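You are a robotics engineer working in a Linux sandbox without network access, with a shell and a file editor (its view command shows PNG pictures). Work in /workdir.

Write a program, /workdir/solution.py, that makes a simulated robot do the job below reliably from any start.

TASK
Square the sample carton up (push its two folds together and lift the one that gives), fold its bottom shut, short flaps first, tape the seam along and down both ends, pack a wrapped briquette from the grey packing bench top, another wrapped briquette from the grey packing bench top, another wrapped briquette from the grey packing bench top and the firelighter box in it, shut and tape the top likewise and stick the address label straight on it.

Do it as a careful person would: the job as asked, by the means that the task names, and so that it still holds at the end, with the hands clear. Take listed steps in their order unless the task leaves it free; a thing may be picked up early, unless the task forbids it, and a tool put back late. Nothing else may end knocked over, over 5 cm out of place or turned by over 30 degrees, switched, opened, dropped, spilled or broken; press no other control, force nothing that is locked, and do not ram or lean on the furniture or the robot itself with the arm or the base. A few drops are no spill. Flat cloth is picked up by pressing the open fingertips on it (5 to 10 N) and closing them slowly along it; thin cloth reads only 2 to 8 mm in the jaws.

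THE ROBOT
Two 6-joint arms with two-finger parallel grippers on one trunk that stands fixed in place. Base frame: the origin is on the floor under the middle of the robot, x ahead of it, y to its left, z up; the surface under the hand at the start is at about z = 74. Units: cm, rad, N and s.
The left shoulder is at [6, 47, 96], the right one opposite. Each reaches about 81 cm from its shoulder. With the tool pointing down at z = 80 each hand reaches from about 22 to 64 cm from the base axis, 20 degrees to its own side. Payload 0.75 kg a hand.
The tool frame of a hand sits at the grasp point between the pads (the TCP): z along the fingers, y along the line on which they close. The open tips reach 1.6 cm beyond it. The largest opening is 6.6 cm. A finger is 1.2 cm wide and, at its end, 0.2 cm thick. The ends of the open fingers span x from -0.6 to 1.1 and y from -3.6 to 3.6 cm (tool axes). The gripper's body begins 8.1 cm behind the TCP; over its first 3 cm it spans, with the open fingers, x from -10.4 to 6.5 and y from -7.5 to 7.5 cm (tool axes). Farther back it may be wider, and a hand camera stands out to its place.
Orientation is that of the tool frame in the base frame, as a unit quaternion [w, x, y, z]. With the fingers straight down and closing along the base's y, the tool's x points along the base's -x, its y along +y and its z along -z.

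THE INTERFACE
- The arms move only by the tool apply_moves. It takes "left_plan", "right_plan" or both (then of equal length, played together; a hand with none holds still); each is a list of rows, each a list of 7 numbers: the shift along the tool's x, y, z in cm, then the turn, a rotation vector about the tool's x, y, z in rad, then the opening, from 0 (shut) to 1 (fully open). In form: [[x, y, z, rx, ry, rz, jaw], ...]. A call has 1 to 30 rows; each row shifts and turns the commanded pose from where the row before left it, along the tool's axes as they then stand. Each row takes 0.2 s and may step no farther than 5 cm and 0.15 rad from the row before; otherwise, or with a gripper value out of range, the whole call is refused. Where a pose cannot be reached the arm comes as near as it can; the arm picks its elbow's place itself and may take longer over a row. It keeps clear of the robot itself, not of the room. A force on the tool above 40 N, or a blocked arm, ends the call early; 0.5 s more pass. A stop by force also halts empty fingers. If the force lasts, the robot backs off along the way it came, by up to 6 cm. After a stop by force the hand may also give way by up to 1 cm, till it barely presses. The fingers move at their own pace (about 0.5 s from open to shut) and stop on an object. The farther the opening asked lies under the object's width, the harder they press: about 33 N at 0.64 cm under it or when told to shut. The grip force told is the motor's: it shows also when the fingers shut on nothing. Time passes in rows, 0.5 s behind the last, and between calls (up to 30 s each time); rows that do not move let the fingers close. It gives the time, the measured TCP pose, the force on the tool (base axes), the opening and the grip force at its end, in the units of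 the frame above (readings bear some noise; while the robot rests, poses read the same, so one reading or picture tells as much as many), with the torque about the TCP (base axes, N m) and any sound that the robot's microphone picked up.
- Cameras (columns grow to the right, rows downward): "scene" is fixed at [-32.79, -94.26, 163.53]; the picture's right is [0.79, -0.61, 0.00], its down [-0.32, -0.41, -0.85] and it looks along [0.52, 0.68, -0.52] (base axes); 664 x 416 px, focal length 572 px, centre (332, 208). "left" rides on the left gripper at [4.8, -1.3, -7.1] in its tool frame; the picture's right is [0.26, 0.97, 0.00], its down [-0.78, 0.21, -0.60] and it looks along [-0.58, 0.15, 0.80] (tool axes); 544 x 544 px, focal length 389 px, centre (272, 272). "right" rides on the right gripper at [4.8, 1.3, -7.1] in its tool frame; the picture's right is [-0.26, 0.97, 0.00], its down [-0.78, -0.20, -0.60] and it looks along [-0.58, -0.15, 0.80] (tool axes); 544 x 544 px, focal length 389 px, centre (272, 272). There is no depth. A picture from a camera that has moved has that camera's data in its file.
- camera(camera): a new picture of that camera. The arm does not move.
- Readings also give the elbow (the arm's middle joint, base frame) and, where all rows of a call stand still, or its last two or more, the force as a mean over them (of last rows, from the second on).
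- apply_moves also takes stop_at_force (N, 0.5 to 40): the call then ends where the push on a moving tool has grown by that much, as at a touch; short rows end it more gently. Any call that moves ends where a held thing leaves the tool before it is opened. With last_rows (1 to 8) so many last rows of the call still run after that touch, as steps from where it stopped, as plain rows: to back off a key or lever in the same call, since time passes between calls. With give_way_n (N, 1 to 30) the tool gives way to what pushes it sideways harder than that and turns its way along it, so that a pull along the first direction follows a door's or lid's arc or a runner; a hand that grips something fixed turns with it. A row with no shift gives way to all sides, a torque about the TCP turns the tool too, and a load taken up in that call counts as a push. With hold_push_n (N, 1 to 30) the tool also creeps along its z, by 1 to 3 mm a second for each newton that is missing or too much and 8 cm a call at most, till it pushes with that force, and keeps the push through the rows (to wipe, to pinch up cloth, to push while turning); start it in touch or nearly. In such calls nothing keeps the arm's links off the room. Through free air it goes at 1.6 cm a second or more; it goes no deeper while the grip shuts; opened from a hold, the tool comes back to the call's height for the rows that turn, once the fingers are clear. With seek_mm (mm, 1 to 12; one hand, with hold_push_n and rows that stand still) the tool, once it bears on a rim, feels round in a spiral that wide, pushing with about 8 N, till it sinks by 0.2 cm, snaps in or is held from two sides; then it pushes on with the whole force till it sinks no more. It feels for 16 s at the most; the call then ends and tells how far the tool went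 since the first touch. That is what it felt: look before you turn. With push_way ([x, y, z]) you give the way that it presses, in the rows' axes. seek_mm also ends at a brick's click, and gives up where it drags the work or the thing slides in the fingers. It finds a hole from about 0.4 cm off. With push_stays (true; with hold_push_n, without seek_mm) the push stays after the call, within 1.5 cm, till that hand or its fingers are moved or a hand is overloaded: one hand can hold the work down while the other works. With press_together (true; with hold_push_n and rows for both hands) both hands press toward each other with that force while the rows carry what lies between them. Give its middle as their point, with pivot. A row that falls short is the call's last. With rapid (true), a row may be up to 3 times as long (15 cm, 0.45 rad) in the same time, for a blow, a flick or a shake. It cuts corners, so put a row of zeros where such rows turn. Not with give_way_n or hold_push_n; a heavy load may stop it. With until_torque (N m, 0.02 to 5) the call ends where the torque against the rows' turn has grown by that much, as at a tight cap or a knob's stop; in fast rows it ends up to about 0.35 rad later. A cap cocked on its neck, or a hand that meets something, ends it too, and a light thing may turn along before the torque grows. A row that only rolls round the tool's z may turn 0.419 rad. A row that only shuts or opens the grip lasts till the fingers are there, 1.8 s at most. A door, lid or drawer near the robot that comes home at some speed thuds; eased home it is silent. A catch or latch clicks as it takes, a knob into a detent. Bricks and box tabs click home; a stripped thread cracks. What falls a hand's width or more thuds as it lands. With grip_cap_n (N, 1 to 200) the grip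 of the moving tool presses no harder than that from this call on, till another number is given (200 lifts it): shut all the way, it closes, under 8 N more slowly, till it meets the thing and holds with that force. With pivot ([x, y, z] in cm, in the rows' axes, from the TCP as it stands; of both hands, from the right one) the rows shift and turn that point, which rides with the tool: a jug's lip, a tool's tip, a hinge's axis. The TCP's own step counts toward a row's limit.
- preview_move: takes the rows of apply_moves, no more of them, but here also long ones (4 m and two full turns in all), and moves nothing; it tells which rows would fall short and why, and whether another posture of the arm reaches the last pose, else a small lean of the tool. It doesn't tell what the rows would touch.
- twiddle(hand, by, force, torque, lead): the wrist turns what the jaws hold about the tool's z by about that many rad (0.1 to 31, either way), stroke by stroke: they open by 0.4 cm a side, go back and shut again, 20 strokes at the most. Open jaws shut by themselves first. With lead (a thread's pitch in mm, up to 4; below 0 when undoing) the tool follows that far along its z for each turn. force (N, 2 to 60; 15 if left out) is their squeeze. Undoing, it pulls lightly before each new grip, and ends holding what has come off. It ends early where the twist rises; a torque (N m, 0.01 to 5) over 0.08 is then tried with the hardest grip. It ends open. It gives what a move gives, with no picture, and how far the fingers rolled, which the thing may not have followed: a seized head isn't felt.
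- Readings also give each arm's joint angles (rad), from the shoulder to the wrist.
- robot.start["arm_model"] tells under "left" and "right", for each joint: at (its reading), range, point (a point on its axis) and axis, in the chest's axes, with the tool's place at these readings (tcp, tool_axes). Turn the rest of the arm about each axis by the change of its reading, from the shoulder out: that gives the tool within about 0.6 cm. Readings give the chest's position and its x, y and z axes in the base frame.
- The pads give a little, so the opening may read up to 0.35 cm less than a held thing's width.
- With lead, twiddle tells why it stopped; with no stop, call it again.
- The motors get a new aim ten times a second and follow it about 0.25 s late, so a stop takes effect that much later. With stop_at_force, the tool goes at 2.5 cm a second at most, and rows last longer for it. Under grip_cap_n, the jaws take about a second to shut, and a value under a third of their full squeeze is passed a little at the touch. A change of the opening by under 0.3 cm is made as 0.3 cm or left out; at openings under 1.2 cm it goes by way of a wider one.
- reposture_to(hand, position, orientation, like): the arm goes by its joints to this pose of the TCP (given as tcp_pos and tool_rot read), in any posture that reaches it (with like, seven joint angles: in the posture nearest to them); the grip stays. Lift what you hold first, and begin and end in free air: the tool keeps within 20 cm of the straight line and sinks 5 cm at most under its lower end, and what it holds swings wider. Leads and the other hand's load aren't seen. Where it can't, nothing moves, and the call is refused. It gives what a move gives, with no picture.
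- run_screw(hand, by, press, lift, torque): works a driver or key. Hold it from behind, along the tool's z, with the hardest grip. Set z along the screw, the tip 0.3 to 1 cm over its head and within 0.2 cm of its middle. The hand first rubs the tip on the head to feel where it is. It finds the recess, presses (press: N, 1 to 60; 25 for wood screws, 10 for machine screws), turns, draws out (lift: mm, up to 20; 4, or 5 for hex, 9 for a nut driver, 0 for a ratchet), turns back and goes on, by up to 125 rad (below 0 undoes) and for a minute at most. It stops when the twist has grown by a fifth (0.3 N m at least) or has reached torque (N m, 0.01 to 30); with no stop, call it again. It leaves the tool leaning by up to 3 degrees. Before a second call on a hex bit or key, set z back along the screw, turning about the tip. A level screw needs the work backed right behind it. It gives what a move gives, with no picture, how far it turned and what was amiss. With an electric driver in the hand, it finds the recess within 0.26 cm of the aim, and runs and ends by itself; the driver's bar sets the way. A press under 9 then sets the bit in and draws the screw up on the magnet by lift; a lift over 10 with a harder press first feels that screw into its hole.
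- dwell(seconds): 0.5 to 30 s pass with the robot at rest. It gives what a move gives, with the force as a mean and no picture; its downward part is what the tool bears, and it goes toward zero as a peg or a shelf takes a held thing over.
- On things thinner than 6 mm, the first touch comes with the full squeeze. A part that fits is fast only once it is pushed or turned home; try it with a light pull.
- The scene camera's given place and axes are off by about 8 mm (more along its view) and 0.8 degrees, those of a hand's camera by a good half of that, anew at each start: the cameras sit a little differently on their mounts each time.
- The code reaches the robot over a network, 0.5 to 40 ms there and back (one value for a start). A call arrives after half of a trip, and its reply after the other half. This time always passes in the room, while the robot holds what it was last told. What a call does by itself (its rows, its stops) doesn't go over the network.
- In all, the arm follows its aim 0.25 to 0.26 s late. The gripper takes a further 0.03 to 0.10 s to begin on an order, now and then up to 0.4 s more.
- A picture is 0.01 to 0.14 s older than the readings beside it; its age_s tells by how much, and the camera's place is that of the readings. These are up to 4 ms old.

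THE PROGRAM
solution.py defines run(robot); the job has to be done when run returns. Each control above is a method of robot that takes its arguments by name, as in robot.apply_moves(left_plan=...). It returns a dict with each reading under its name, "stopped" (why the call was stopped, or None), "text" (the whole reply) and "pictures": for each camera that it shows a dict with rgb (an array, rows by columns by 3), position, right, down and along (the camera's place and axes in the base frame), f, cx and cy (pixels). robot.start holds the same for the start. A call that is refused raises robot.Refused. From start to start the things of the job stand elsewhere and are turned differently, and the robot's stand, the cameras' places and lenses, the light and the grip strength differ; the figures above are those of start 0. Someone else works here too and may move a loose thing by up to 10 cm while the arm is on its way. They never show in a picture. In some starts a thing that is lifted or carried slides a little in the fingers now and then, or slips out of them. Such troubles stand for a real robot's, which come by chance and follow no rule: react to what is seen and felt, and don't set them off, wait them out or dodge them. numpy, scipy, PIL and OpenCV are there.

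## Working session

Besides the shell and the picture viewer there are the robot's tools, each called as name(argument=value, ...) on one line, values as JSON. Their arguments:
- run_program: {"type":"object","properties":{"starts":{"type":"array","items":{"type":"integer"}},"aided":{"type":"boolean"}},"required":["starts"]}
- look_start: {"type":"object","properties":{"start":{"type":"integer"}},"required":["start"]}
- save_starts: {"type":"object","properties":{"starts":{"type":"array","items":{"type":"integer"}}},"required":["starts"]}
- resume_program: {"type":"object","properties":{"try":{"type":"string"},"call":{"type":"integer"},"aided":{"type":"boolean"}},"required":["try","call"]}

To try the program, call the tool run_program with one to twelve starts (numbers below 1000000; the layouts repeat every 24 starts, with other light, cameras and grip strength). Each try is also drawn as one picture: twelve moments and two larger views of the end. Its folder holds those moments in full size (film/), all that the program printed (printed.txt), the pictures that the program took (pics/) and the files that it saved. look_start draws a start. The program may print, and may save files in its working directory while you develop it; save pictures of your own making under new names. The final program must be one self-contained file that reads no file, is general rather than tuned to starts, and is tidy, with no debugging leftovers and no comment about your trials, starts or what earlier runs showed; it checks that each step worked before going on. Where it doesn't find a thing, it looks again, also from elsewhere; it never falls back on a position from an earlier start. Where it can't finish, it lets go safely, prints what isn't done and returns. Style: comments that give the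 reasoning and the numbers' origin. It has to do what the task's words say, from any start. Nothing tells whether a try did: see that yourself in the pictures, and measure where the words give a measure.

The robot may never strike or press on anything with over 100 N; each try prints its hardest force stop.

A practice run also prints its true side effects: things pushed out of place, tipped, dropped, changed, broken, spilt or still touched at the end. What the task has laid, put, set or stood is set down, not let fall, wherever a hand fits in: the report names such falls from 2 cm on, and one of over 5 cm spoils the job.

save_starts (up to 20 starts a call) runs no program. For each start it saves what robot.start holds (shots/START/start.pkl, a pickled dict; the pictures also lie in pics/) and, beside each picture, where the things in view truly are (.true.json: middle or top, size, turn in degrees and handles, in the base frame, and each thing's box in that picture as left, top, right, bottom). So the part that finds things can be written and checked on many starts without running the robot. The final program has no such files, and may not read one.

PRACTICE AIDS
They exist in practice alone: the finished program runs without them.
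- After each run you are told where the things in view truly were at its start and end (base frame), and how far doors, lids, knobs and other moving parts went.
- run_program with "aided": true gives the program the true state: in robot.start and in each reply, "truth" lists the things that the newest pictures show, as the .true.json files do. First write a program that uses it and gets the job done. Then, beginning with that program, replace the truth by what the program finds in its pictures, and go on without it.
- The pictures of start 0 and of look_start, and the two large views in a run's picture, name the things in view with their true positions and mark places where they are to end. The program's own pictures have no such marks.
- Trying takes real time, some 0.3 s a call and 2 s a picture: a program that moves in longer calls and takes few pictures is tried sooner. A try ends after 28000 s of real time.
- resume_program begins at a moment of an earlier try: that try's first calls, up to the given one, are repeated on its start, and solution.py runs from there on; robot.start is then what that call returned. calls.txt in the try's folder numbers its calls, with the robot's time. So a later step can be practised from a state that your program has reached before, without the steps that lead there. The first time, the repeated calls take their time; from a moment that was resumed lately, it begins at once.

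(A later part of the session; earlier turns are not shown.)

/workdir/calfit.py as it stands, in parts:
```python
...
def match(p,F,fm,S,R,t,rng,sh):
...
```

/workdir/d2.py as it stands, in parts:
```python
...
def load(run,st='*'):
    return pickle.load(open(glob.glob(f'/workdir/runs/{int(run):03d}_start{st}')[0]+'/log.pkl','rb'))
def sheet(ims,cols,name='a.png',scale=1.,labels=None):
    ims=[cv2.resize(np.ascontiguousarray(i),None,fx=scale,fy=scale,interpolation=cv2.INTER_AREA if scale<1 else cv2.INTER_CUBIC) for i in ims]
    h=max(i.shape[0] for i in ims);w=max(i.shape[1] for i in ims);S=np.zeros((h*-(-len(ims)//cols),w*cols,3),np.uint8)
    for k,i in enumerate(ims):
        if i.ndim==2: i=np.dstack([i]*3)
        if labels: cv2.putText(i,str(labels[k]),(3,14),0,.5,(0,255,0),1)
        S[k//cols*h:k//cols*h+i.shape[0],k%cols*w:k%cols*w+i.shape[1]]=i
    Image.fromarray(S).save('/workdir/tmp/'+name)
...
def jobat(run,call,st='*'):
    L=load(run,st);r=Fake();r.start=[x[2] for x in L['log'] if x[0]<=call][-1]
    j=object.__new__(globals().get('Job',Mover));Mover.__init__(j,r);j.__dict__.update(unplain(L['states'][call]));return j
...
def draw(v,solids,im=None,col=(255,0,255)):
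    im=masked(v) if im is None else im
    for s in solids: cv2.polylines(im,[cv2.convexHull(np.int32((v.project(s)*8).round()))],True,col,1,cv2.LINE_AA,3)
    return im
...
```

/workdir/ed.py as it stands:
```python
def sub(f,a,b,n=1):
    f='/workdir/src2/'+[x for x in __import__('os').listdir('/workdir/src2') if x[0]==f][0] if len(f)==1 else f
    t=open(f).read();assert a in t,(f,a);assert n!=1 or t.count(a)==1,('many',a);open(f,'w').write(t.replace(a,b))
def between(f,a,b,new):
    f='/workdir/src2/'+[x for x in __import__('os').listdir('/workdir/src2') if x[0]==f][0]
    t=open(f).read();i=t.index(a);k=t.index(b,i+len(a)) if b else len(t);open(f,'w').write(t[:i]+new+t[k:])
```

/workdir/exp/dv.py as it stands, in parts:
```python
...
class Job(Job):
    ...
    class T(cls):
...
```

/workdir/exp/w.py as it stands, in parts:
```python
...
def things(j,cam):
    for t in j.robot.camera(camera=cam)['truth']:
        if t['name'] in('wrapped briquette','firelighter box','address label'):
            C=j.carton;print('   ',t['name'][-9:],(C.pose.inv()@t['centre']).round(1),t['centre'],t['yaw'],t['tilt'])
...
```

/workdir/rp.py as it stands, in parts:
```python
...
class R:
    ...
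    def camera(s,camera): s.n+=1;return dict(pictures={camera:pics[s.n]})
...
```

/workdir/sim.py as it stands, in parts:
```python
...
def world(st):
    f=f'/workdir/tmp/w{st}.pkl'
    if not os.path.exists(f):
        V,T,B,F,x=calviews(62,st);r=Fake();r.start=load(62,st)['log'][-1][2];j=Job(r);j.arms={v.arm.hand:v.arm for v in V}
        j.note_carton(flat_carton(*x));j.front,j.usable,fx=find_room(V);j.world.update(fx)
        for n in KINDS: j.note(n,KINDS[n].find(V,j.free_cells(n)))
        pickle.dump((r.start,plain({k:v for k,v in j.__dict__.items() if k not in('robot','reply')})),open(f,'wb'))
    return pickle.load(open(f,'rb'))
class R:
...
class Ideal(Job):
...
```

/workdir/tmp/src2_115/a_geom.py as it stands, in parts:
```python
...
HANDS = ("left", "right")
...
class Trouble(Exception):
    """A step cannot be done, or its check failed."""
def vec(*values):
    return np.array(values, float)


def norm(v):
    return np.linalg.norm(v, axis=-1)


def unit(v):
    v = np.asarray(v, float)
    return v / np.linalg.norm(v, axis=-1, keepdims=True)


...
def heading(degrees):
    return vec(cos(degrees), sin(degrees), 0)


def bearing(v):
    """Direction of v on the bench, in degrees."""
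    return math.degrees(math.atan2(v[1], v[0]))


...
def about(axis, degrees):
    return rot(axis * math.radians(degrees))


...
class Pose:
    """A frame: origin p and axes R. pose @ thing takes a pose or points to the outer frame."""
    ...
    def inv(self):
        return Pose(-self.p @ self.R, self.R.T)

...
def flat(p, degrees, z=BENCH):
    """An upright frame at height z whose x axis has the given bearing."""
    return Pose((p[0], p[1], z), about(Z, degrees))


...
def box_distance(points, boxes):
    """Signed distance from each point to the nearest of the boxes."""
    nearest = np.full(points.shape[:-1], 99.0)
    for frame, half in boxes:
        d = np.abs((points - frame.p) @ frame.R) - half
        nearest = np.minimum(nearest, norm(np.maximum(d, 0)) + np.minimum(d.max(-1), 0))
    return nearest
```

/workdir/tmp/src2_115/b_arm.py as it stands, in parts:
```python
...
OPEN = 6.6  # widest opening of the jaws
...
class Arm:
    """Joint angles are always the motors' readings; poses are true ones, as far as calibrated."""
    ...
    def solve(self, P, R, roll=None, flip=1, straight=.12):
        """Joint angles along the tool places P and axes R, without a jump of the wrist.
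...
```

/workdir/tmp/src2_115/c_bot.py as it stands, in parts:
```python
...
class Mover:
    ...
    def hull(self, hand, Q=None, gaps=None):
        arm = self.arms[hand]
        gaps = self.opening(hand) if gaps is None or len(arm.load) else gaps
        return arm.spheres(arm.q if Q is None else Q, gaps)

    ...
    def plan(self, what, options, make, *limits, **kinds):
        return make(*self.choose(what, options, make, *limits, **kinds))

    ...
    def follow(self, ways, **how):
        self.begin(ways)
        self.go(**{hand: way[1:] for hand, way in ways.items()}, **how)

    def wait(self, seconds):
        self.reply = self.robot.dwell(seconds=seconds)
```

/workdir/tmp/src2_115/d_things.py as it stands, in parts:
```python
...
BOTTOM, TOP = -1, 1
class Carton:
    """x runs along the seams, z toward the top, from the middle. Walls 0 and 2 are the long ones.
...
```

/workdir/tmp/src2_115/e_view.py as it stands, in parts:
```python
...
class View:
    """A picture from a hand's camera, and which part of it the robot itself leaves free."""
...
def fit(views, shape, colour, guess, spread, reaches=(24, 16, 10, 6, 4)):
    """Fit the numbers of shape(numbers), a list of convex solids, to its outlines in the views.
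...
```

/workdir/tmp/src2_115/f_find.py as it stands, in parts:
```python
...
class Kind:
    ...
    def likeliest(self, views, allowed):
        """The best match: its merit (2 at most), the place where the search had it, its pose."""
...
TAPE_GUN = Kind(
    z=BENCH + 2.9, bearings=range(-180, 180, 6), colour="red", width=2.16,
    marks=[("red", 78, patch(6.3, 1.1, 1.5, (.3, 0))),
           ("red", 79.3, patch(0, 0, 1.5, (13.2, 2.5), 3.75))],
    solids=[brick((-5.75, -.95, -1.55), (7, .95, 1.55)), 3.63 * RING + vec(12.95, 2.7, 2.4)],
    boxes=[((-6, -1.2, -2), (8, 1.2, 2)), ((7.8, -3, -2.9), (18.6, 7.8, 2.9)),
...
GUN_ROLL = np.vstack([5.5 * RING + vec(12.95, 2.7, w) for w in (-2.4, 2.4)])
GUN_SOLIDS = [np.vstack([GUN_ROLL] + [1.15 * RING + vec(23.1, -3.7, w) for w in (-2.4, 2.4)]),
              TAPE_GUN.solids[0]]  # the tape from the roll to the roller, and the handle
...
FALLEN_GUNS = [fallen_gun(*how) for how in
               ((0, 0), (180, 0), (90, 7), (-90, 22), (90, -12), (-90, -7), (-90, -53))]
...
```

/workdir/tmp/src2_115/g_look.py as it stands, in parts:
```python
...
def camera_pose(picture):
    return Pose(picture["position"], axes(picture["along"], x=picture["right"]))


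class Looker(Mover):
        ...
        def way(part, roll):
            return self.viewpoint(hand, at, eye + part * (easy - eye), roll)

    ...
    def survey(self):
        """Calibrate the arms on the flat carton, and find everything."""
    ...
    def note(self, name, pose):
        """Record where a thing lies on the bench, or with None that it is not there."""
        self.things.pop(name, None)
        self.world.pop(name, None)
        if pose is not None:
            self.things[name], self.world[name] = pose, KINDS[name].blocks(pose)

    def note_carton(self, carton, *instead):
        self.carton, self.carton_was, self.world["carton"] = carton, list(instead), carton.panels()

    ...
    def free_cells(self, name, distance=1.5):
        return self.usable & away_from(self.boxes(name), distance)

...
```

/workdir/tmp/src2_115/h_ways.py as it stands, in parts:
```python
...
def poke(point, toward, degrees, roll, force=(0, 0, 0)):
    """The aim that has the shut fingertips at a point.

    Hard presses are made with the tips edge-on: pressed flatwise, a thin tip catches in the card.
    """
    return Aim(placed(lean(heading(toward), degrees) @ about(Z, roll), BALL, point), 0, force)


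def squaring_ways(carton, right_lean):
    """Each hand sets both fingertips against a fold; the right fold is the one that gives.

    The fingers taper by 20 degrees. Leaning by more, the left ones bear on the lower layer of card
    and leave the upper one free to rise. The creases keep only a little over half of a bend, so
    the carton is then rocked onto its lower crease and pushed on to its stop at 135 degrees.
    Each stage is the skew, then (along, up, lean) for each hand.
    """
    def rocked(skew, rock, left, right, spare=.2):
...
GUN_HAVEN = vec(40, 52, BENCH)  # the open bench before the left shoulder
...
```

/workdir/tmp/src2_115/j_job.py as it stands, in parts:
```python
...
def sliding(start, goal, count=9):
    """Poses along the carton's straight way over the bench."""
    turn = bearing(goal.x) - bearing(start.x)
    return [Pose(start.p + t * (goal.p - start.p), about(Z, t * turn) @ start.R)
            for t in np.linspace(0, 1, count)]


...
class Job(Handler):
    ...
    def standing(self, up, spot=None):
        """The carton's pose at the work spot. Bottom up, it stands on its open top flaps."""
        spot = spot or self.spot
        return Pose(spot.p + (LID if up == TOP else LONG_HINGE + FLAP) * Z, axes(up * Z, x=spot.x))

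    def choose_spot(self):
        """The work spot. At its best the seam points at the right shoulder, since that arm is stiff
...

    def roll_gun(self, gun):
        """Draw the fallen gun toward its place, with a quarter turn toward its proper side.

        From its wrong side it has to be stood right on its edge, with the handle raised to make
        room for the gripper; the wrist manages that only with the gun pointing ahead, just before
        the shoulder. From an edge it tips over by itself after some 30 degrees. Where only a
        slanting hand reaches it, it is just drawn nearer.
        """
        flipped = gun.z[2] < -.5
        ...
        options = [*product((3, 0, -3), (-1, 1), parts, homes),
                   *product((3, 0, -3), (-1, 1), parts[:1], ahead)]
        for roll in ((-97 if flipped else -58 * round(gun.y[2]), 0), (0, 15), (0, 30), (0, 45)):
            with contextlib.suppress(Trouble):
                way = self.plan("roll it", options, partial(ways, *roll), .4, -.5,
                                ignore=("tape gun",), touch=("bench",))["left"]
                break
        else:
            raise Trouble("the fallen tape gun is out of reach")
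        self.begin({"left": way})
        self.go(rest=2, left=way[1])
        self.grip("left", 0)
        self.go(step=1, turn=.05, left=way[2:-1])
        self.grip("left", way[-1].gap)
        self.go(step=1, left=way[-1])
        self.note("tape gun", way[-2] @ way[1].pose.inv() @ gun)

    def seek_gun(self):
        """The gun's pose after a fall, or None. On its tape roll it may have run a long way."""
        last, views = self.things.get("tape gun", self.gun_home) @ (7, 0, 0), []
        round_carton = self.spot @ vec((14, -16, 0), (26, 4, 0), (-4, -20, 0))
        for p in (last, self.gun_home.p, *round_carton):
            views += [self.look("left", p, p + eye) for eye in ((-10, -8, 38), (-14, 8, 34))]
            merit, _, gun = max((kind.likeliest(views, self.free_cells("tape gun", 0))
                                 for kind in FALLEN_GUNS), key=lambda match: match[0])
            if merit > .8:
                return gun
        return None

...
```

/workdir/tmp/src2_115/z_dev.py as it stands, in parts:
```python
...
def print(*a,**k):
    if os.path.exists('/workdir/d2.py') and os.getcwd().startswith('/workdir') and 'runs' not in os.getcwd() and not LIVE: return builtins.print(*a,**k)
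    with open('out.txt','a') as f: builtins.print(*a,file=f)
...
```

View /workdir/tmp/a.png

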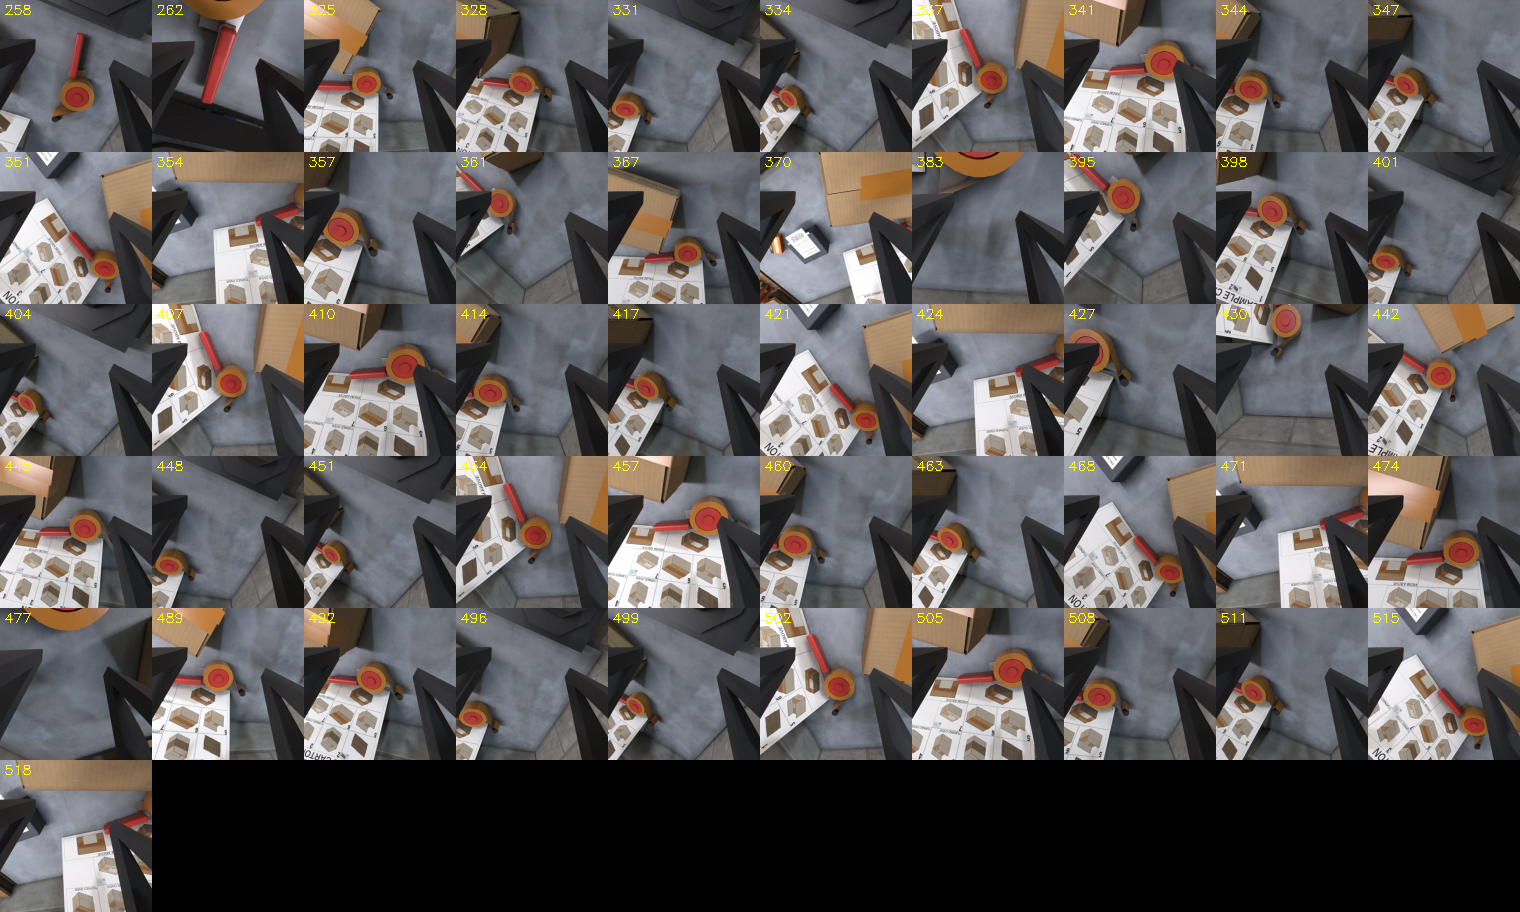

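View /workdir/tmp/b.png

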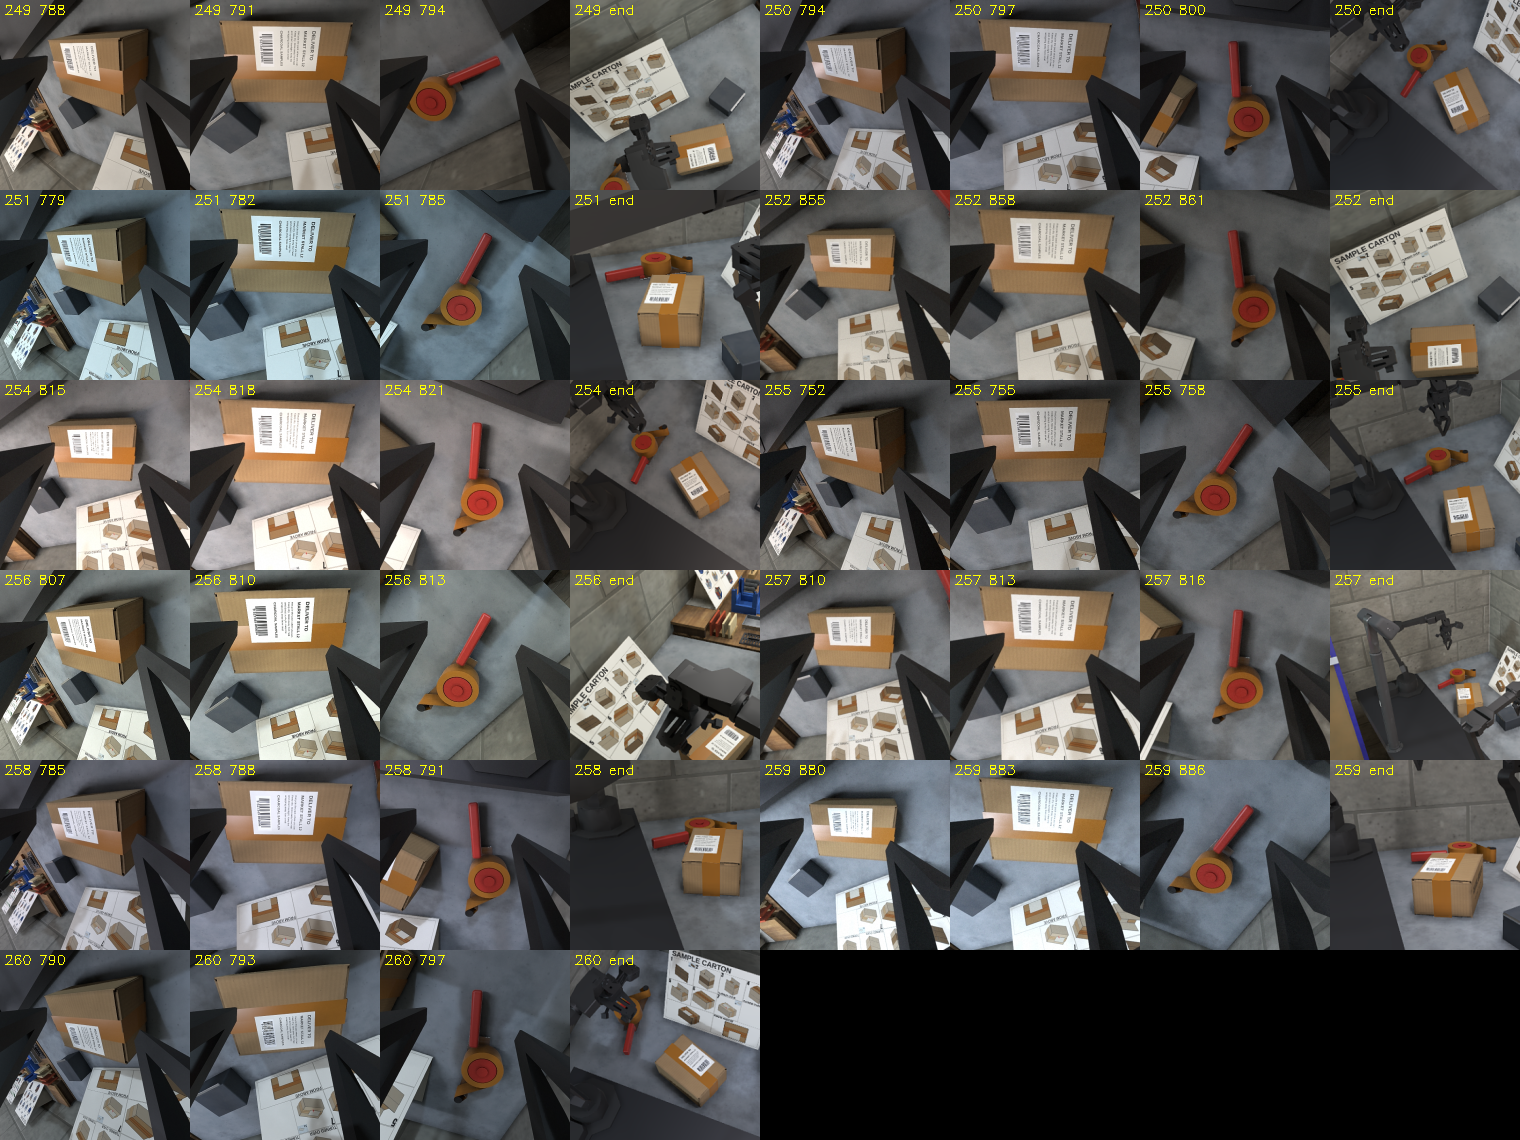

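```bash
cd /workdir; cp exp/o.py exp/gunrec.py; cat > exp/o.py <<'E'
ATTEMPTS=4
def main(j):
    j.robot.verbose=False
    j.survey();j.gun_home=j.things['tape gun'];j.choose_spot();j.wait(.5);j.wait(.5);print('n',j.robot.n)
E
./m; grep -n "def find_room" -A32 src2/f_find.py; sed -n 117,160p src2/j_job.py; grep -n "def search" -A28 src2/e_view.py; cat runs/115_start253/pics/325_left.json
```

```text
269:def find_room(views):
270-    """The bench's front edge, the map's cells where things may lie, and the fixed things."""
271-    # A wooden bench with other work adjoins on the right, and a wall 119 cm to the left of that.
272-    wood = np.median(from_above(views, "warm", BENCH, 1)[36:90], axis=0)
273-    joint = max(range(20, 130), key=lambda k: 2 * wood[k - 8:k].sum() - wood[k:k + 30].sum())
274-    right = MAP[0, joint, 1]
275-    along = MAP[0, :, 1] - right
276-    light = from_above(views, "light", BENCH, 0)
277-    rise = np.roll(light, -2, axis=0) - np.roll(light, 2, axis=0)
278-    edge = np.median(rise[20:52, abs(along - 50) < 50], axis=1)  # the floor before it is dark
279-    front = MAP[20 + edge.argmax(), 0, 0] + .5 if edge.max() > .3 else 18.0
280-    # The leaflet is 42 cm wide and leans back by 28 degrees from a bright, straight foot.
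281-    _, p, degrees = search([(ramp(rise, .1, .3), patch(.8, 21, 2))], range(-16, 17, 2),
282-                           (abs(MAP[..., 0] - front - 41) < 14) & (abs(along - 65) < 35))
283-    foot = flat(p, degrees)
284-    usable = (abs(along - 60) < 58) & away_from([block(foot, (0, -30, 0), (50, 30, 9))], 1.5)
285-    return front, usable, {
286-        "leaflet": [block(foot @ Pose(R=about(Y, 28)), (0, -22, 0), (16, 22, 30.5))],
287-        "room": [block(Pose(), (0, -150, 0), (150, right - 2, 90)),
288-                 block(Pose(), (-50, right + 118, 0), (150, 150, 250)),
289-                 block(Pose(), (front + 59, -150, 0), (150, 150, 250))]}
    def drag(self, goal):
        """Slide the flat carton under the fingertips, as far as they get in one go.

        Turning it takes both hands, far apart.
        """
        now = self.carton.pose

        def way(hand, along, across, degrees, roll):
            spot = along * self.arms[hand].side, .9, across
            points = [pose @ spot for pose in sliding(now, goal, 5)]
            how = bearing(points[2] - self.arms[hand].shoulder), degrees, roll
            pull = 3 * unit(points[-1] - points[0])  # against the bench's friction
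            first, last, press = points[0], points[-1], -8 * Z
            return [poke(first + 4 * Z, *how), poke(first, *how), poke(first, *how, press),
                    *[poke(p, *how, pull + press) for p in points],
                    poke(last, *how, press), poke(last, *how), poke(last + 4 * Z, *how)]

        def options(*alongs):
            return product(alongs, (0, -5, 5, -10, 10), (10, 25, 40), (0, 90, -90))

        try:
            if turns(now, goal):
                hows = self.choose_pair("turn the carton", options(15), way, .7,
                                        poke=("carton", "bench"))
                ways = {hand: way(hand, *hows[hand]) for hand in HANDS}
            else:
                ways = self.plan("slide the carton", options(0, 5),
                                 lambda *how: {"left": way("left", *how)}, .7,
                                 poke=("carton", "bench"))
        except Trouble:
            if apart(now, goal) < 5:
                raise
            return self.drag(sliding(now, goal)[5])
        self.begin(ways)
        self.note_carton(*map(self.carton.at, sliding(goal, now, 4)))
        self.go(step=.7, **{hand: way[1:-3] for hand, way in ways.items()})
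        # The soft arms stop short; aiming beyond by as much again brings them there.
        ends = {}
        for hand, way in ways.items():
            beyond = way[-4].pose + np.clip(self.lag(hand), -1, 1) * vec(1.5, 1.5, 0)
            ends[hand] = [Aim(beyond, 0, way[-4].push[:3])] * 3 + way[-3:]
        self.go(step=.7, **ends)

    def make_room(self):
177:def search(layers, bearings, allowed=1.0):
178-    """Where a pattern fits best. Gives its score (1 at most), place and bearing.
179-
180-    Each layer is a map and a pattern(u, v), which is 1 where the map should be high, -1 where
181-    it should be low and else 0, in the thing's own axes.
182-    """
183-    u, v = np.meshgrid(*[np.arange(-26, 26.1, CELL)] * 2, indexing="ij")
184-    best = (-9, MAP[0, 0], 0)
185-    for b in bearings:
186-        score = 0
187-        for plan, pattern in layers:
188-            signs = pattern(u * cos(b) + v * sin(b), v * cos(b) - u * sin(b))
189-            kernel = (signs > 0) / (signs > 0).sum() - (signs < 0) / (signs < 0).sum()
190-            score = score + cv2.filter2D(plan, -1, np.float32(kernel)) * allowed / len(layers)
191-        if score.max() > best[0]:
192-            best = score.max(), MAP[np.unravel_index(score.argmax(), score.shape)], b
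193-    return best
194-
195-
196-def patch(half_u, half_v, rim, at=(0, 0), rounded=0.0):
197-    """The pattern of a rectangle, grown by `rounded`, within a rim of another colour."""
198-    def pattern(u, v):
199-        out = np.hypot(np.maximum(abs(u - at[0]) - half_u, 0),
200-                       np.maximum(abs(v - at[1]) - half_v, 0))
201-        return 2 * (out <= rounded) - (out < rounded + rim)
202-    return pattern
203-
204-
205-# ----------------------------------------------------------------------------------------------
{"position": [36.02, 29.22, 115.52], "right": [-0.1885, 0.9641, 0.1872], "down": [0.8855, 0.0844, 0.4571], "along": [0.4248, 0.2519, -0.8696], "f": 389.3, "cx": 272.0, "cy": 272.0, "age_s": 0.021}
```

resume_program(try="115_start253", call=0, aided=true)

```text
refused: call: 1 to 825 in that try
```

```bash
cd /workdir; cat > exp/o.py <<'E'
ATTEMPTS=4
def main(j):
    j.robot.verbose=False
    j.wait(1);P={h:j.robot._r.camera(camera=h)['pictures'][h] for h in HANDS};j.robot.start=dict(j.robot.start,pictures=P)
    j.survey();j.gun_home=j.things['tape gun'];j.choose_spot();j.wait(.5);j.wait(.5);print('n',j.robot.n)
E
cp exp/o.py exp/surv.py; ./m
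```

```text
(no output)
```

resume_program(try="115_start253", call=1, aided=true)

```text
start 253: the program ran to its end; ended at 151 s after 77 calls; force stops 0; side effects: none; picture: runs/116_start253/film.png
truly, at the start (base frame, cm): sample carton middle [34.5, 26.5, 74.2], turned -90.0 degrees; wrapped briquette middle [27.0, -21.3, 75.9], turned 4.0 degrees; sample carton inside top [30.0, 26.5, 81.8], turned -90.0 degrees; wrapped briquette middle [27.0, -6.5, 75.9], turned 0.0 degrees; wrapped briquette middle [27.0, -13.9, 75.9], turned 2.0 degrees; firelighter box middle [40.5, -23.5, 75.5], turned -35.0 degrees; address label middle [44.5, -9.5, 81.5], turned -90.0 degrees; sample carton left wall middle [34.5, 30.0, 74.8], turned to 2.0 degrees (shut 90.0, open 0.0); sample carton back wall middle [34.5, 11.5, 75.1], turned to 178.0 degrees (shut 90.0, open 0.0); sample carton front top flap middle [43.4, 26.5, 74.2], turned to 0.0 degrees (shut 90.0, open 0.0); sample carton left top flap middle [43.0, 30.0, 74.8], turned to 0.0 degrees (shut 90.0, open 0.0); sample carton back top flap middle [43.4, 11.5, 75.1], turned to 0.0 degrees (shut 90.0, open 0.0); sample carton front bottom flap middle [25.6, 26.5, 74.2], turned to 0.0 degrees (shut 90.0, open 0.0); sample carton left bottom flap middle [26.0, 30.0, 74.8], turned to 0.0 degrees (shut 90.0, open 0.0); sample carton back bottom flap middle [25.6, 11.5, 75.1], turned to 0.0 degrees (shut 90.0, open 0.0); sample carton right wall middle [34.5, 8.0, 74.4], turned to 2.0 degrees (shut 90.0, open 0.0)
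truly, at the end (base frame, cm): sample carton middle [34.5, 26.5, 74.2], turned -90.0 degrees; wrapped briquette middle [27.0, -21.3, 75.9], turned 4.0 degrees; sample carton inside top [30.0, 26.5, 81.8], turned -90.0 degrees; wrapped briquette middle [27.0, -6.5, 75.9], turned 0.0 degrees; wrapped briquette middle [27.0, -13.9, 75.9], turned 2.0 degrees; firelighter box middle [40.5, -23.5, 75.5], turned -35.0 degrees; address label middle [44.5, -9.5, 81.5], turned -90.0 degrees; sample carton back wall middle [34.5, 11.5, 75.1], turned to 178.0 degrees (shut 90.0, open 0.0); sample carton back bottom flap middle [25.6, 11.5, 75.1], turned to 0.0 degrees (shut 90.0, open 0.0); sample carton back top flap middle [43.4, 11.5, 75.1], turned to 0.0 degrees (shut 90.0, open 0.0); label feeder middle [47.1, -9.5, 77.7], turned -90.0 degrees; sample carton front bottom flap middle [25.6, 26.5, 74.2], turned to 0.0 degrees (shut 90.0, open 0.0); sample carton front top flap middle [43.4, 26.5, 74.2], turned to 0.0 degrees (shut 90.0, open 0.0); sample carton left wall middle [34.5, 30.0, 74.8], turned to 2.0 degrees (shut 90.0, open 0.0); sample carton left bottom flap middle [26.0, 30.0, 74.8], turned to 0.0 degrees (shut 90.0, open 0.0); sample carton left top flap middle [43.0, 30.0, 74.8], turned to 0.0 degrees (shut 90.0, open 0.0)
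truly, parts that move: sample carton left wall turns from 90 (shut) to 0 (open) degrees: 2 at the start, 2 to 2 on the way, 2 at the end; sample carton back wall turns from 90 (shut) to 0 (open) degrees: 178 at the start, 178 to 178 on the way, 178 at the end; sample carton front top flap turns from 90 (shut) to 0 (open) degrees: 0 at the start, 0 to 0 on the way, 0 at the end; sample carton left top flap turns from 90 (shut) to 0 (open) degrees: 0 at the start, 0 to 0 on the way, 0 at the end; sample carton back top flap turns from 90 (shut) to 0 (open) degrees: 0 at the start, 0 to 0 on the way, 0 at the end; sample carton front bottom flap turns from 90 (shut) to 0 (open) degrees: 0 at the start, 0 to 0 on the way, 0 at the end; sample carton left bottom flap turns from 90 (shut) to 0 (open) degrees: 0 at the start, 0 to 0 on the way, 0 at the end; sample carton back bottom flap turns from 90 (shut) to 0 (open) degrees: 0 at the start, 0 to 0 on the way, 0 at the end
```

```bash
cd /workdir; grep -n "^def fit" -A42 src2/e_view.py | head -75; cat > tmp/fv.py <<'E'
exec(open('/workdir/d2.py').read())
def finalviews(j,run,st,ns):
    V=[]
    for n in ns:
        f=f'/workdir/runs/{run}_start{st}/pics/{n:03d}_left';p=json.load(open(f+'.json'));p={k:np.array(v) for k,v in p.items()};p['rgb']=np.array(Image.open(f+'.png').convert('RGB'))
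        a=j.arms['left'];T=camera_pose(p)@a.mount.inv()
        q=max((Arm('left').solve(T.p[None],T.R[None],flip=s) for s in(1,-1)),key=joint_room)[0]
        v=View(p,a,q,OPEN,j.hull('right',vec(-.25,-.3,1.75,0,1.65,0)));v.n=n;V.append(v)
    return V
E
cat > tmp/q2.py <<'E'
exec(open('/workdir/tmp/fv.py').read())
j=jobat(116,75,253);V=finalviews(j,115,253,(325,328,337,341,344,351))
print(j.world['leaflet'][0][0]@(-8,22,-15.25))
def pose(n): return flat(n,n[2],n[3])@Pose(R=about(Y,-n[5])@about(X,n[4]))
n,sh,_=fit(V,lambda n:[pose(n)@s for s in TAPE_GUN.solids],'red',vec(57,21,90,79,0,0),vec(2,2,10,2,15,15),(30,20,12,8,5,4));print(n,sh)
sheet([draw(v,[pose(n)@s for s in TAPE_GUN.solids+GUN_SOLIDS[:1]]) for v in V],3,scale=.8)
E
./py tmp/q2.py; ls runs/111_start248/pics | grep left.png | sort -n | awk -F_ '$1>290&&$1<380{printf $1" "}'
```

```text
133:def fit(views, shape, colour, guess, spread, reaches=(24, 16, 10, 6, 4)):
134-    """Fit the numbers of shape(numbers), a list of convex solids, to its outlines in the views.
135-
136-    Gauss-Newton with Cauchy weights; `spread` tells how far each number may be from its guess.
137-    Also gives the share of the outline that was found in place, and the numbers' uncertainty.
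138-    """
139-    moved, each = np.zeros(len(guess)), np.eye(len(guess))
140-    for reach in reaches:
141-        solids = shape(guess + moved * spread)
142-        edges = [view.outline(solids, colour, reach) for view in views]
143-
144-        def misses(change):
145-            corners = np.vstack(shape(guess + (moved + change) * spread))
146-            return np.concatenate([(view.project(mixes @ corners) * normals).sum(1) - places
147-                                   for view, (mixes, normals, places, _) in zip(views, edges)])
148-
149-        miss, step = misses(0), 0 * moved
150-        slopes = np.column_stack([(misses(.01 * e) - miss) / .01 for e in each])
151-        for width in np.linspace(reach, reach / 5, 8):
152-            # Neighbouring points err alike, so each counts as good to a few pixels only.
153-            weighted = slopes.T / (1 + ((miss + slopes @ step) / width) ** 2) / (1 + reach / 3) ** 2
154-            spreads = np.linalg.inv(weighted @ slopes + each)
155-            step = -spreads @ (weighted @ miss + moved)
156-        moved = moved + step
157-    share = (abs(misses(0)) < 2).sum() / (10 + sum(edge[3] for edge in edges))
158-    return guess + moved * spread, share, spread * np.sqrt(np.diag(spreads))
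159-
160-
161-# The bench as a map with cells of 0.5 cm.
162-CELL = .5
163-MAP = np.stack(np.meshgrid(np.arange(10, 85, CELL), np.arange(-70, 95, CELL), 0, indexing="ij"),
164-               -1)[:, :, 0]
165-
166-
167-def from_above(views, colour, z, unseen=.25):
168-    """The map of a colour class at height z, each cell mainly from the nearest camera."""
169-    total, weight = unseen * 1e-9, 1e-9
170-    for view in views:
171-        value, free = view.sample(colour, view.project(MAP + z * Z))
172-        near = free * (MAP[..., 0] > 18) * (30 / norm(MAP + z * Z - view.pose.p)) ** 12
173-        total, weight = total + near * value, weight + near
174-    return np.float32(total / weight)
175-
[60. 41. 74.]
[61.29 21.22 91.76 76.75 -0.85  0.21] 0.9256965944272446
315 318 321 324 328 338 341 345 348 
```

View /workdir/tmp/a.png

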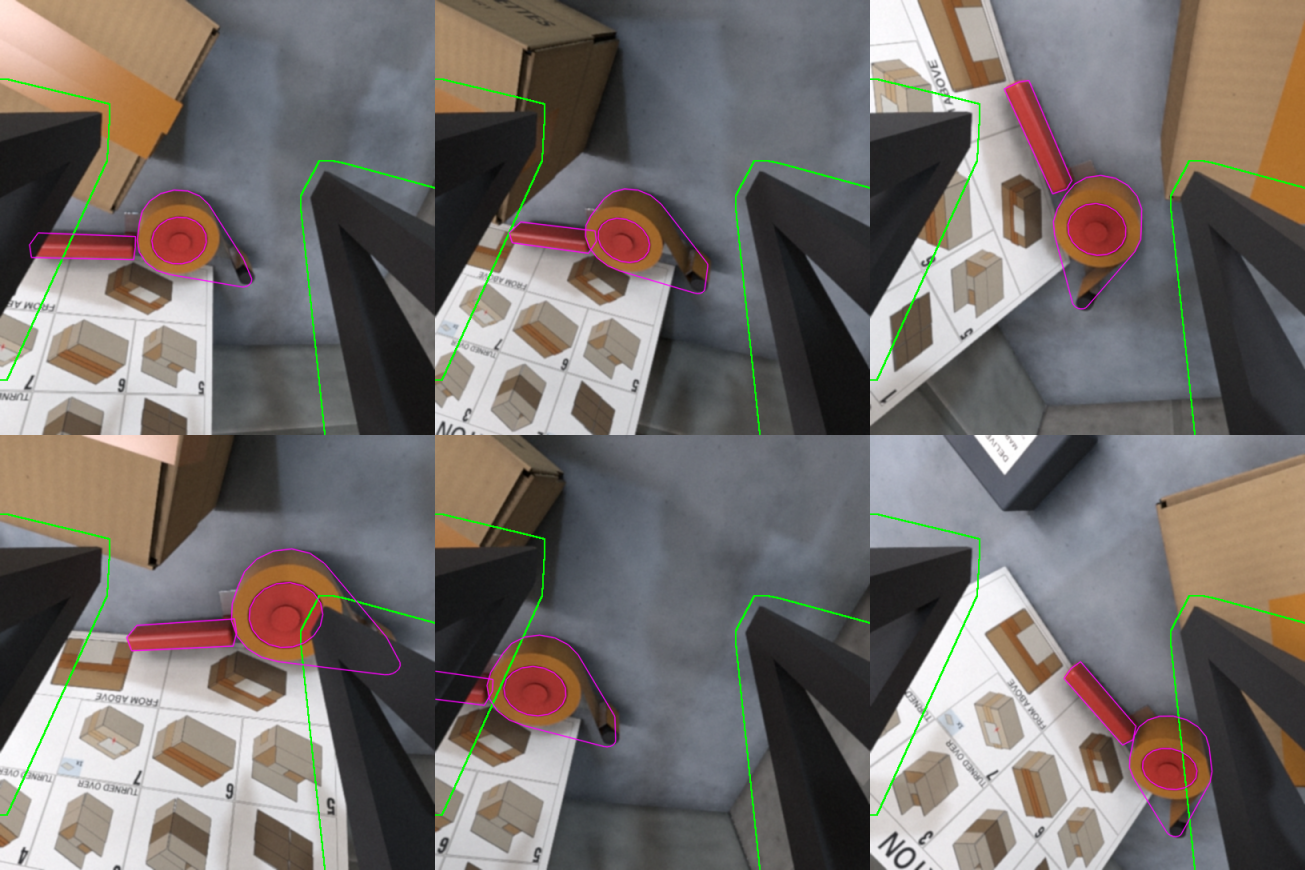

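```bash
cd /workdir; cat > tmp/q2.py <<'E'
exec(open('/workdir/tmp/fv.py').read())
j=jobat(116,75,253)
c=Carton(j.standing(BOTTOM),90);c.flaps[BOTTOM][:]=90;j.note_carton(c)
for ns in ((325,328),(325,328,331,334),(325,328,331,334,337,341)):
    V=finalviews(j,115,253,ns);al=cv2.dilate(np.uint8(j.free_cells('tape gun',0)),np.ones((17,17)))
    print(ns,[(round(m,2),fl([*g.p[:2],bearing(g.x)])) for m,_,g in (k.likeliest(V,al) for k in FALLEN_GUNS)])
j0=j
src=open('/workdir/sim.py').read().split("for st in sys.argv")[0];exec(src)
st=1;j0=jobat(116,75,253);r=R();r.start=j0.robot.start;j=Ideal(r);j.__dict__.update({k:v for k,v in j0.__dict__.items() if k!='robot'})
c=Carton(j.standing(BOTTOM),90);c.flaps[BOTTOM][:]=90;j.note_carton(c)
g=flat((61.3,21.2),91.8,76.9);j.note('tape gun',g);Ideal.loud=2
for keep in (1,0):
    if not keep: j.world['leaflet']=[(f+2.5*X,h) for f,h in j.world['leaflet']]
    try: j.roll_gun(g)
    except Trouble as e: print(e)
for deg in (10,25,40):
  for roll in (0,90,-90,180):
    p=g@(13,2.7,3);b=bearing(p-j.arms['left'].shoulder);d=12*unit(j.gun_home@(13,2.7,3)-p)
    w={'left':[poke(q,b,deg,roll) for q in(p+4*Z,p,p+d)]};print(deg,roll,why(j,w,ignore=('tape gun',)))
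E
./py tmp/q2.py | sed 's/<[^>]*>//g;s/np.float64//g'
```

```text
(325, 328) [((1.14), '[61 21 92]'), ((0.76), '[61 21 114]'), ((0.42), '[62 20 105]'), ((0.75), '[61 22 110]'), ((0.33), '[56 23 97]'), ((0.38), '[54 37 -84]'), ((0.36), '[51 30 79]')]
(325, 328, 331, 334) [((1.06), '[61 21 92]'), ((0.74), '[61 21 113]'), ((0.42), '[62 20 106]'), ((0.46), '[61 22 112]'), ((0.33), '[57 22 103]'), ((0.38), '[54 36 -82]'), ((0.36), '[51 30 76]')]
(325, 328, 331, 334, 337, 341) [((1.34), '[61 21 92]'), ((0.88), '[61 23 -87]'), ((1.01), '[62 23 -91]'), ((0.83), '[61 22 -94]'), ((0.42), '[57 24 -72]'), ((0.46), '[58 21 98]'), ((0.37), '[52 29 95]')]
  NO ROOM roll it [-3, 1, (1, 1), ]  l/31: joint2 r0 -5.9; robot r27 s26 -0.4; carton r8 s17 -1.7; leaflet r4 s7 -1.4;
  NO ROOM roll it [3, 1, (1, 1), ]  l/25: carton r5 s17 0.7; leaflet r3 s6 -2.6;
  NO ROOM roll it [3, 1, (1, 1), ]  l/25: carton r0 s17 -1.7; leaflet r3 s6 -2.3;
  NO ROOM roll it [3, -1, (1, 1), ]  l/25: wrist 0.7; carton r0 s12 -1.9; leaflet r3 s0 -1.9;
the fallen tape gun is out of reach
  NO ROOM roll it [-3, 1, (1, 1), ]  l/31: joint2 r0 -5.9; robot r27 s26 -0.4; carton r8 s17 -1.7; leaflet r4 s7 0.8;
   roll it [3, 1, (1, 1), ] -0.4  l/25: carton r5 s17 0.7; leaflet r3 s6 -0.4;
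10 0  l/8:
10 90  l/8: carton r4 s18 -0.3;
10 -90  l/8:
10 180  l/8: joint3 r7 -2.3; wrist -26.8;
25 0  l/8:
25 90  l/8: carton r3 s18 -1.9;
25 -90  l/8:
25 180  l/8: joint3 r7 -7.0; wrist -73.9;
40 0  l/8: wrist 0.6;
40 90  l/8: wrist 0.6; carton r3 s19 -1.8;
40 -90  l/8: wrist 0.6;
40 180  l/8: joint5 r0 -0.9; wrist -12.7;
```

```bash
cd /workdir; cat > tmp/e1.py <<'E'
from ed import *
sub('h','''def squaring_ways(carton, right_lean):''','''def dragging_way(points, shoulder, degrees, roll):
    """Press the fingertips on a thing, and slide it over the bench along the points."""
    how = bearing(points[len(points) // 2] - shoulder), degrees, roll
    first, last, press = points[0], points[-1], -8 * Z
    pull = 3 * unit(last - first)  # against the bench's friction
    return [poke(first + 4 * Z, *how), poke(first, *how), poke(first, *how, press),
            *[poke(p, *how, pull + press) for p in points],
            poke(last, *how, press), poke(last, *how), poke(last + 4 * Z, *how)]


def squaring_ways(carton, right_lean):''')
sub('j','''        def way(hand, along, across, degrees, roll):
            spot = along * self.arms[hand].side, .9, across
            points = [pose @ spot for pose in sliding(now, goal, 5)]
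            how = bearing(points[2] - self.arms[hand].shoulder), degrees, roll
            pull = 3 * unit(points[-1] - points[0])  # against the bench's friction
            first, last, press = points[0], points[-1], -8 * Z
            return [poke(first + 4 * Z, *how), poke(first, *how), poke(first, *how, press),
                    *[poke(p, *how, pull + press) for p in points],
                    poke(last, *how, press), poke(last, *how), poke(last + 4 * Z, *how)]
''','''        def way(hand, along, across, *how):
            spot = along * self.arms[hand].side, .9, across
            return dragging_way([pose @ spot for pose in sliding(now, goal, 5)],
                                self.arms[hand].shoulder, *how)
''')
sub('j','''    def roll_gun(self, gun):''','''    def drag_gun(self, gun):
        """Where its handle cannot be grasped, slide the fallen gun by its head into the open."""
        roll, boxes = gun @ GUN_ROLL, self.boxes("tape gun")
        top = vec(*roll.mean(0)[:2], roll[:, 2].max() + .5)

        def worth(shift):
            room = [box_distance(gun @ np.vstack(GUN_SOLIDS) + part * shift, boxes).min()
                    for part in (.3, .6, 1)]
            return np.minimum(room, 3).sum() - .4 * norm(top + shift - GUN_HAVEN)

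        shift = max((12 * heading(degrees) for degrees in range(0, 360, 15)), key=worth)
        first = top - 2.6 * abs(gun.z[2]) * unit(shift)  # behind the hub's boss, which gives a hold

        def ways(*how):
            return {"left": dragging_way([first, first + shift], self.arms["left"].shoulder, *how)}

        self.follow(self.plan("get at the fallen tape gun", product((10, 25, 40, 55), (0, 90, -90)),
                              ways, .7, -.5, ignore=("tape gun",)), step=.7)
        self.note("tape gun", gun + shift)

    def roll_gun(self, gun):''')
sub('j','''            raise Trouble("the fallen tape gun is out of reach")
''','''            return self.drag_gun(gun)
''')
sub('j','''        round_carton = self.spot @ vec((14, -16, 0), (26, 4, 0), (-4, -20, 0))
''','''        round_carton = self.spot @ vec((14, -16, 0), (26, 4, 0), (-4, -20, 0))
        # It may lie right against a thing, whose box is drawn up to 4 cm too large.
        cells = cv2.dilate(np.uint8(self.free_cells("tape gun", 0)), np.ones((17, 17), np.uint8))
''')
sub('j','''            merit, _, gun = max((kind.likeliest(views, self.free_cells("tape gun", 0))
                                 for kind in FALLEN_GUNS), key=lambda match: match[0])''','''            merit, _, gun = max((kind.likeliest(views, cells) for kind in FALLEN_GUNS),
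                                key=lambda match: match[0])''')
E
PYTHONPATH=. python3 tmp/e1.py; ./py sim.py 24 | tail -1; ./py tmp/q2.py | sed 's/<[^>]*>//g;s/np.float64//g' | grep "get at"; cp exp/gunrec.py exp/o.py; ./m 116:253 75
```

```text
END hash 68278
   get at the fallen tape gun [10, -90] 1.5  l/18:
```

resume_program(try="115_start253", call=267, aided=true)

```text
start 253: the program ran to its end; ended at 734 s after 62 calls; force stops 0; side effects: none; picture: runs/117_start253/film.png
truly, at the start (base frame, cm): sample carton middle [34.5, 26.5, 74.2], turned -90.0 degrees; wrapped briquette middle [27.0, -21.3, 75.9], turned 4.0 degrees; sample carton inside top [30.0, 26.5, 81.8], turned -90.0 degrees; wrapped briquette middle [27.0, -6.5, 75.9], turned 0.0 degrees; wrapped briquette middle [27.0, -13.9, 75.9], turned 2.0 degrees; firelighter box middle [40.5, -23.5, 75.5], turned -35.0 degrees; address label middle [44.5, -9.5, 81.5], turned -90.0 degrees; sample carton left wall middle [34.5, 30.0, 74.8], turned to 2.0 degrees (shut 90.0, open 0.0); sample carton back wall middle [34.5, 11.5, 75.1], turned to 178.0 degrees (shut 90.0, open 0.0); sample carton front top flap middle [43.4, 26.5, 74.2], turned to 0.0 degrees (shut 90.0, open 0.0); sample carton left top flap middle [43.0, 30.0, 74.8], turned to 0.0 degrees (shut 90.0, open 0.0); sample carton back top flap middle [43.4, 11.5, 75.1], turned to 0.0 degrees (shut 90.0, open 0.0); sample carton front bottom flap middle [25.6, 26.5, 74.2], turned to 0.0 degrees (shut 90.0, open 0.0); sample carton left bottom flap middle [26.0, 30.0, 74.8], turned to 0.0 degrees (shut 90.0, open 0.0); sample carton back bottom flap middle [25.6, 11.5, 75.1], turned to 0.0 degrees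 (shut 90.0, open 0.0); sample carton right wall middle [34.5, 8.0, 74.4], turned to 2.0 degrees (shut 90.0, open 0.0)
truly, at the end (base frame, cm): sample carton middle [29.5, 22.3, 86.6], turned -119.0 degrees; wrapped briquette middle [26.3, -28.2, 75.9], turned -178.0 degrees; sample carton inside top [36.3, 18.6, 91.1], turned -119.0 degrees; wrapped briquette middle [27.0, -13.9, 75.9], turned 2.0 degrees; firelighter box middle [40.5, -23.5, 75.5], turned -35.0 degrees; address label middle [44.5, -9.5, 81.5], turned -90.0 degrees; wrapped briquette middle [27.0, -21.3, 75.9], turned 4.0 degrees; sample carton right bottom flap middle [32.7, 11.9, 90.8], turned to 97.8 degrees (shut 90.0, open 0.0); sample carton front bottom flap middle [32.9, 20.5, 91.7], turned to 90.6 degrees (shut 90.0, open 0.0); sample carton right wall middle [30.8, 8.6, 86.6], turned to 88.4 degrees (shut 90.0, open 0.0); sample carton left bottom flap middle [39.7, 25.0, 90.8], turned to 97.8 degrees (shut 90.0, open 0.0); sample carton back bottom flap middle [39.5, 16.4, 91.7], turned to 90.6 degrees (shut 90.0, open 0.0); sample carton left wall middle [41.6, 28.2, 86.6], turned to 88.4 degrees (shut 90.0, open 0.0); sample carton back wall middle [42.8, 14.6, 86.6], turned to 91.6 degrees (shut 90.0, open 0.0); sample carton right top flap middle [30.8, 8.6, 78.2], turned to 0.1 degrees (shut 90.0, open 0.0); sample carton front top flap middle [29.6, 22.3, 77.8], turned to 1.1 degrees (shut 90.0, open 0.0)
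truly, parts that move: sample carton left wall turns from 90 (shut) to 0 (open) degrees: 2 at the start, 2 to 135 on the way, 88.4 at the end; sample carton back wall turns from 90 (shut) to 0 (open) degrees: 178 at the start, 45 to 178 on the way, 91.6 at the end; sample carton front top flap turns from 90 (shut) to 0 (open) degrees: 0 at the start, -1 to 4.2 on the way, 1.1 at the end; sample carton left top flap turns from 90 (shut) to 0 (open) degrees: 0 at the start, -0.1 to 0 on the way, -0.1 at the end; sample carton back top flap turns from 90 (shut) to 0 (open) degrees: 0 at the start, -0.8 to 4 on the way, 0.3 at the end; sample carton front bottom flap turns from 90 (shut) to 0 (open) degrees: 0 at the start, -1.5 to 90.7 on the way, 90.6 at the end; sample carton left bottom flap turns from 90 (shut) to 0 (open) degrees: 0 at the start, 0 to 172 on the way, 97.8 at the end; sample carton back bottom flap turns from 90 (shut) to 0 (open) degrees: 0 at the start, -1.5 to 90.6 on the way, 90.6 at the end
```

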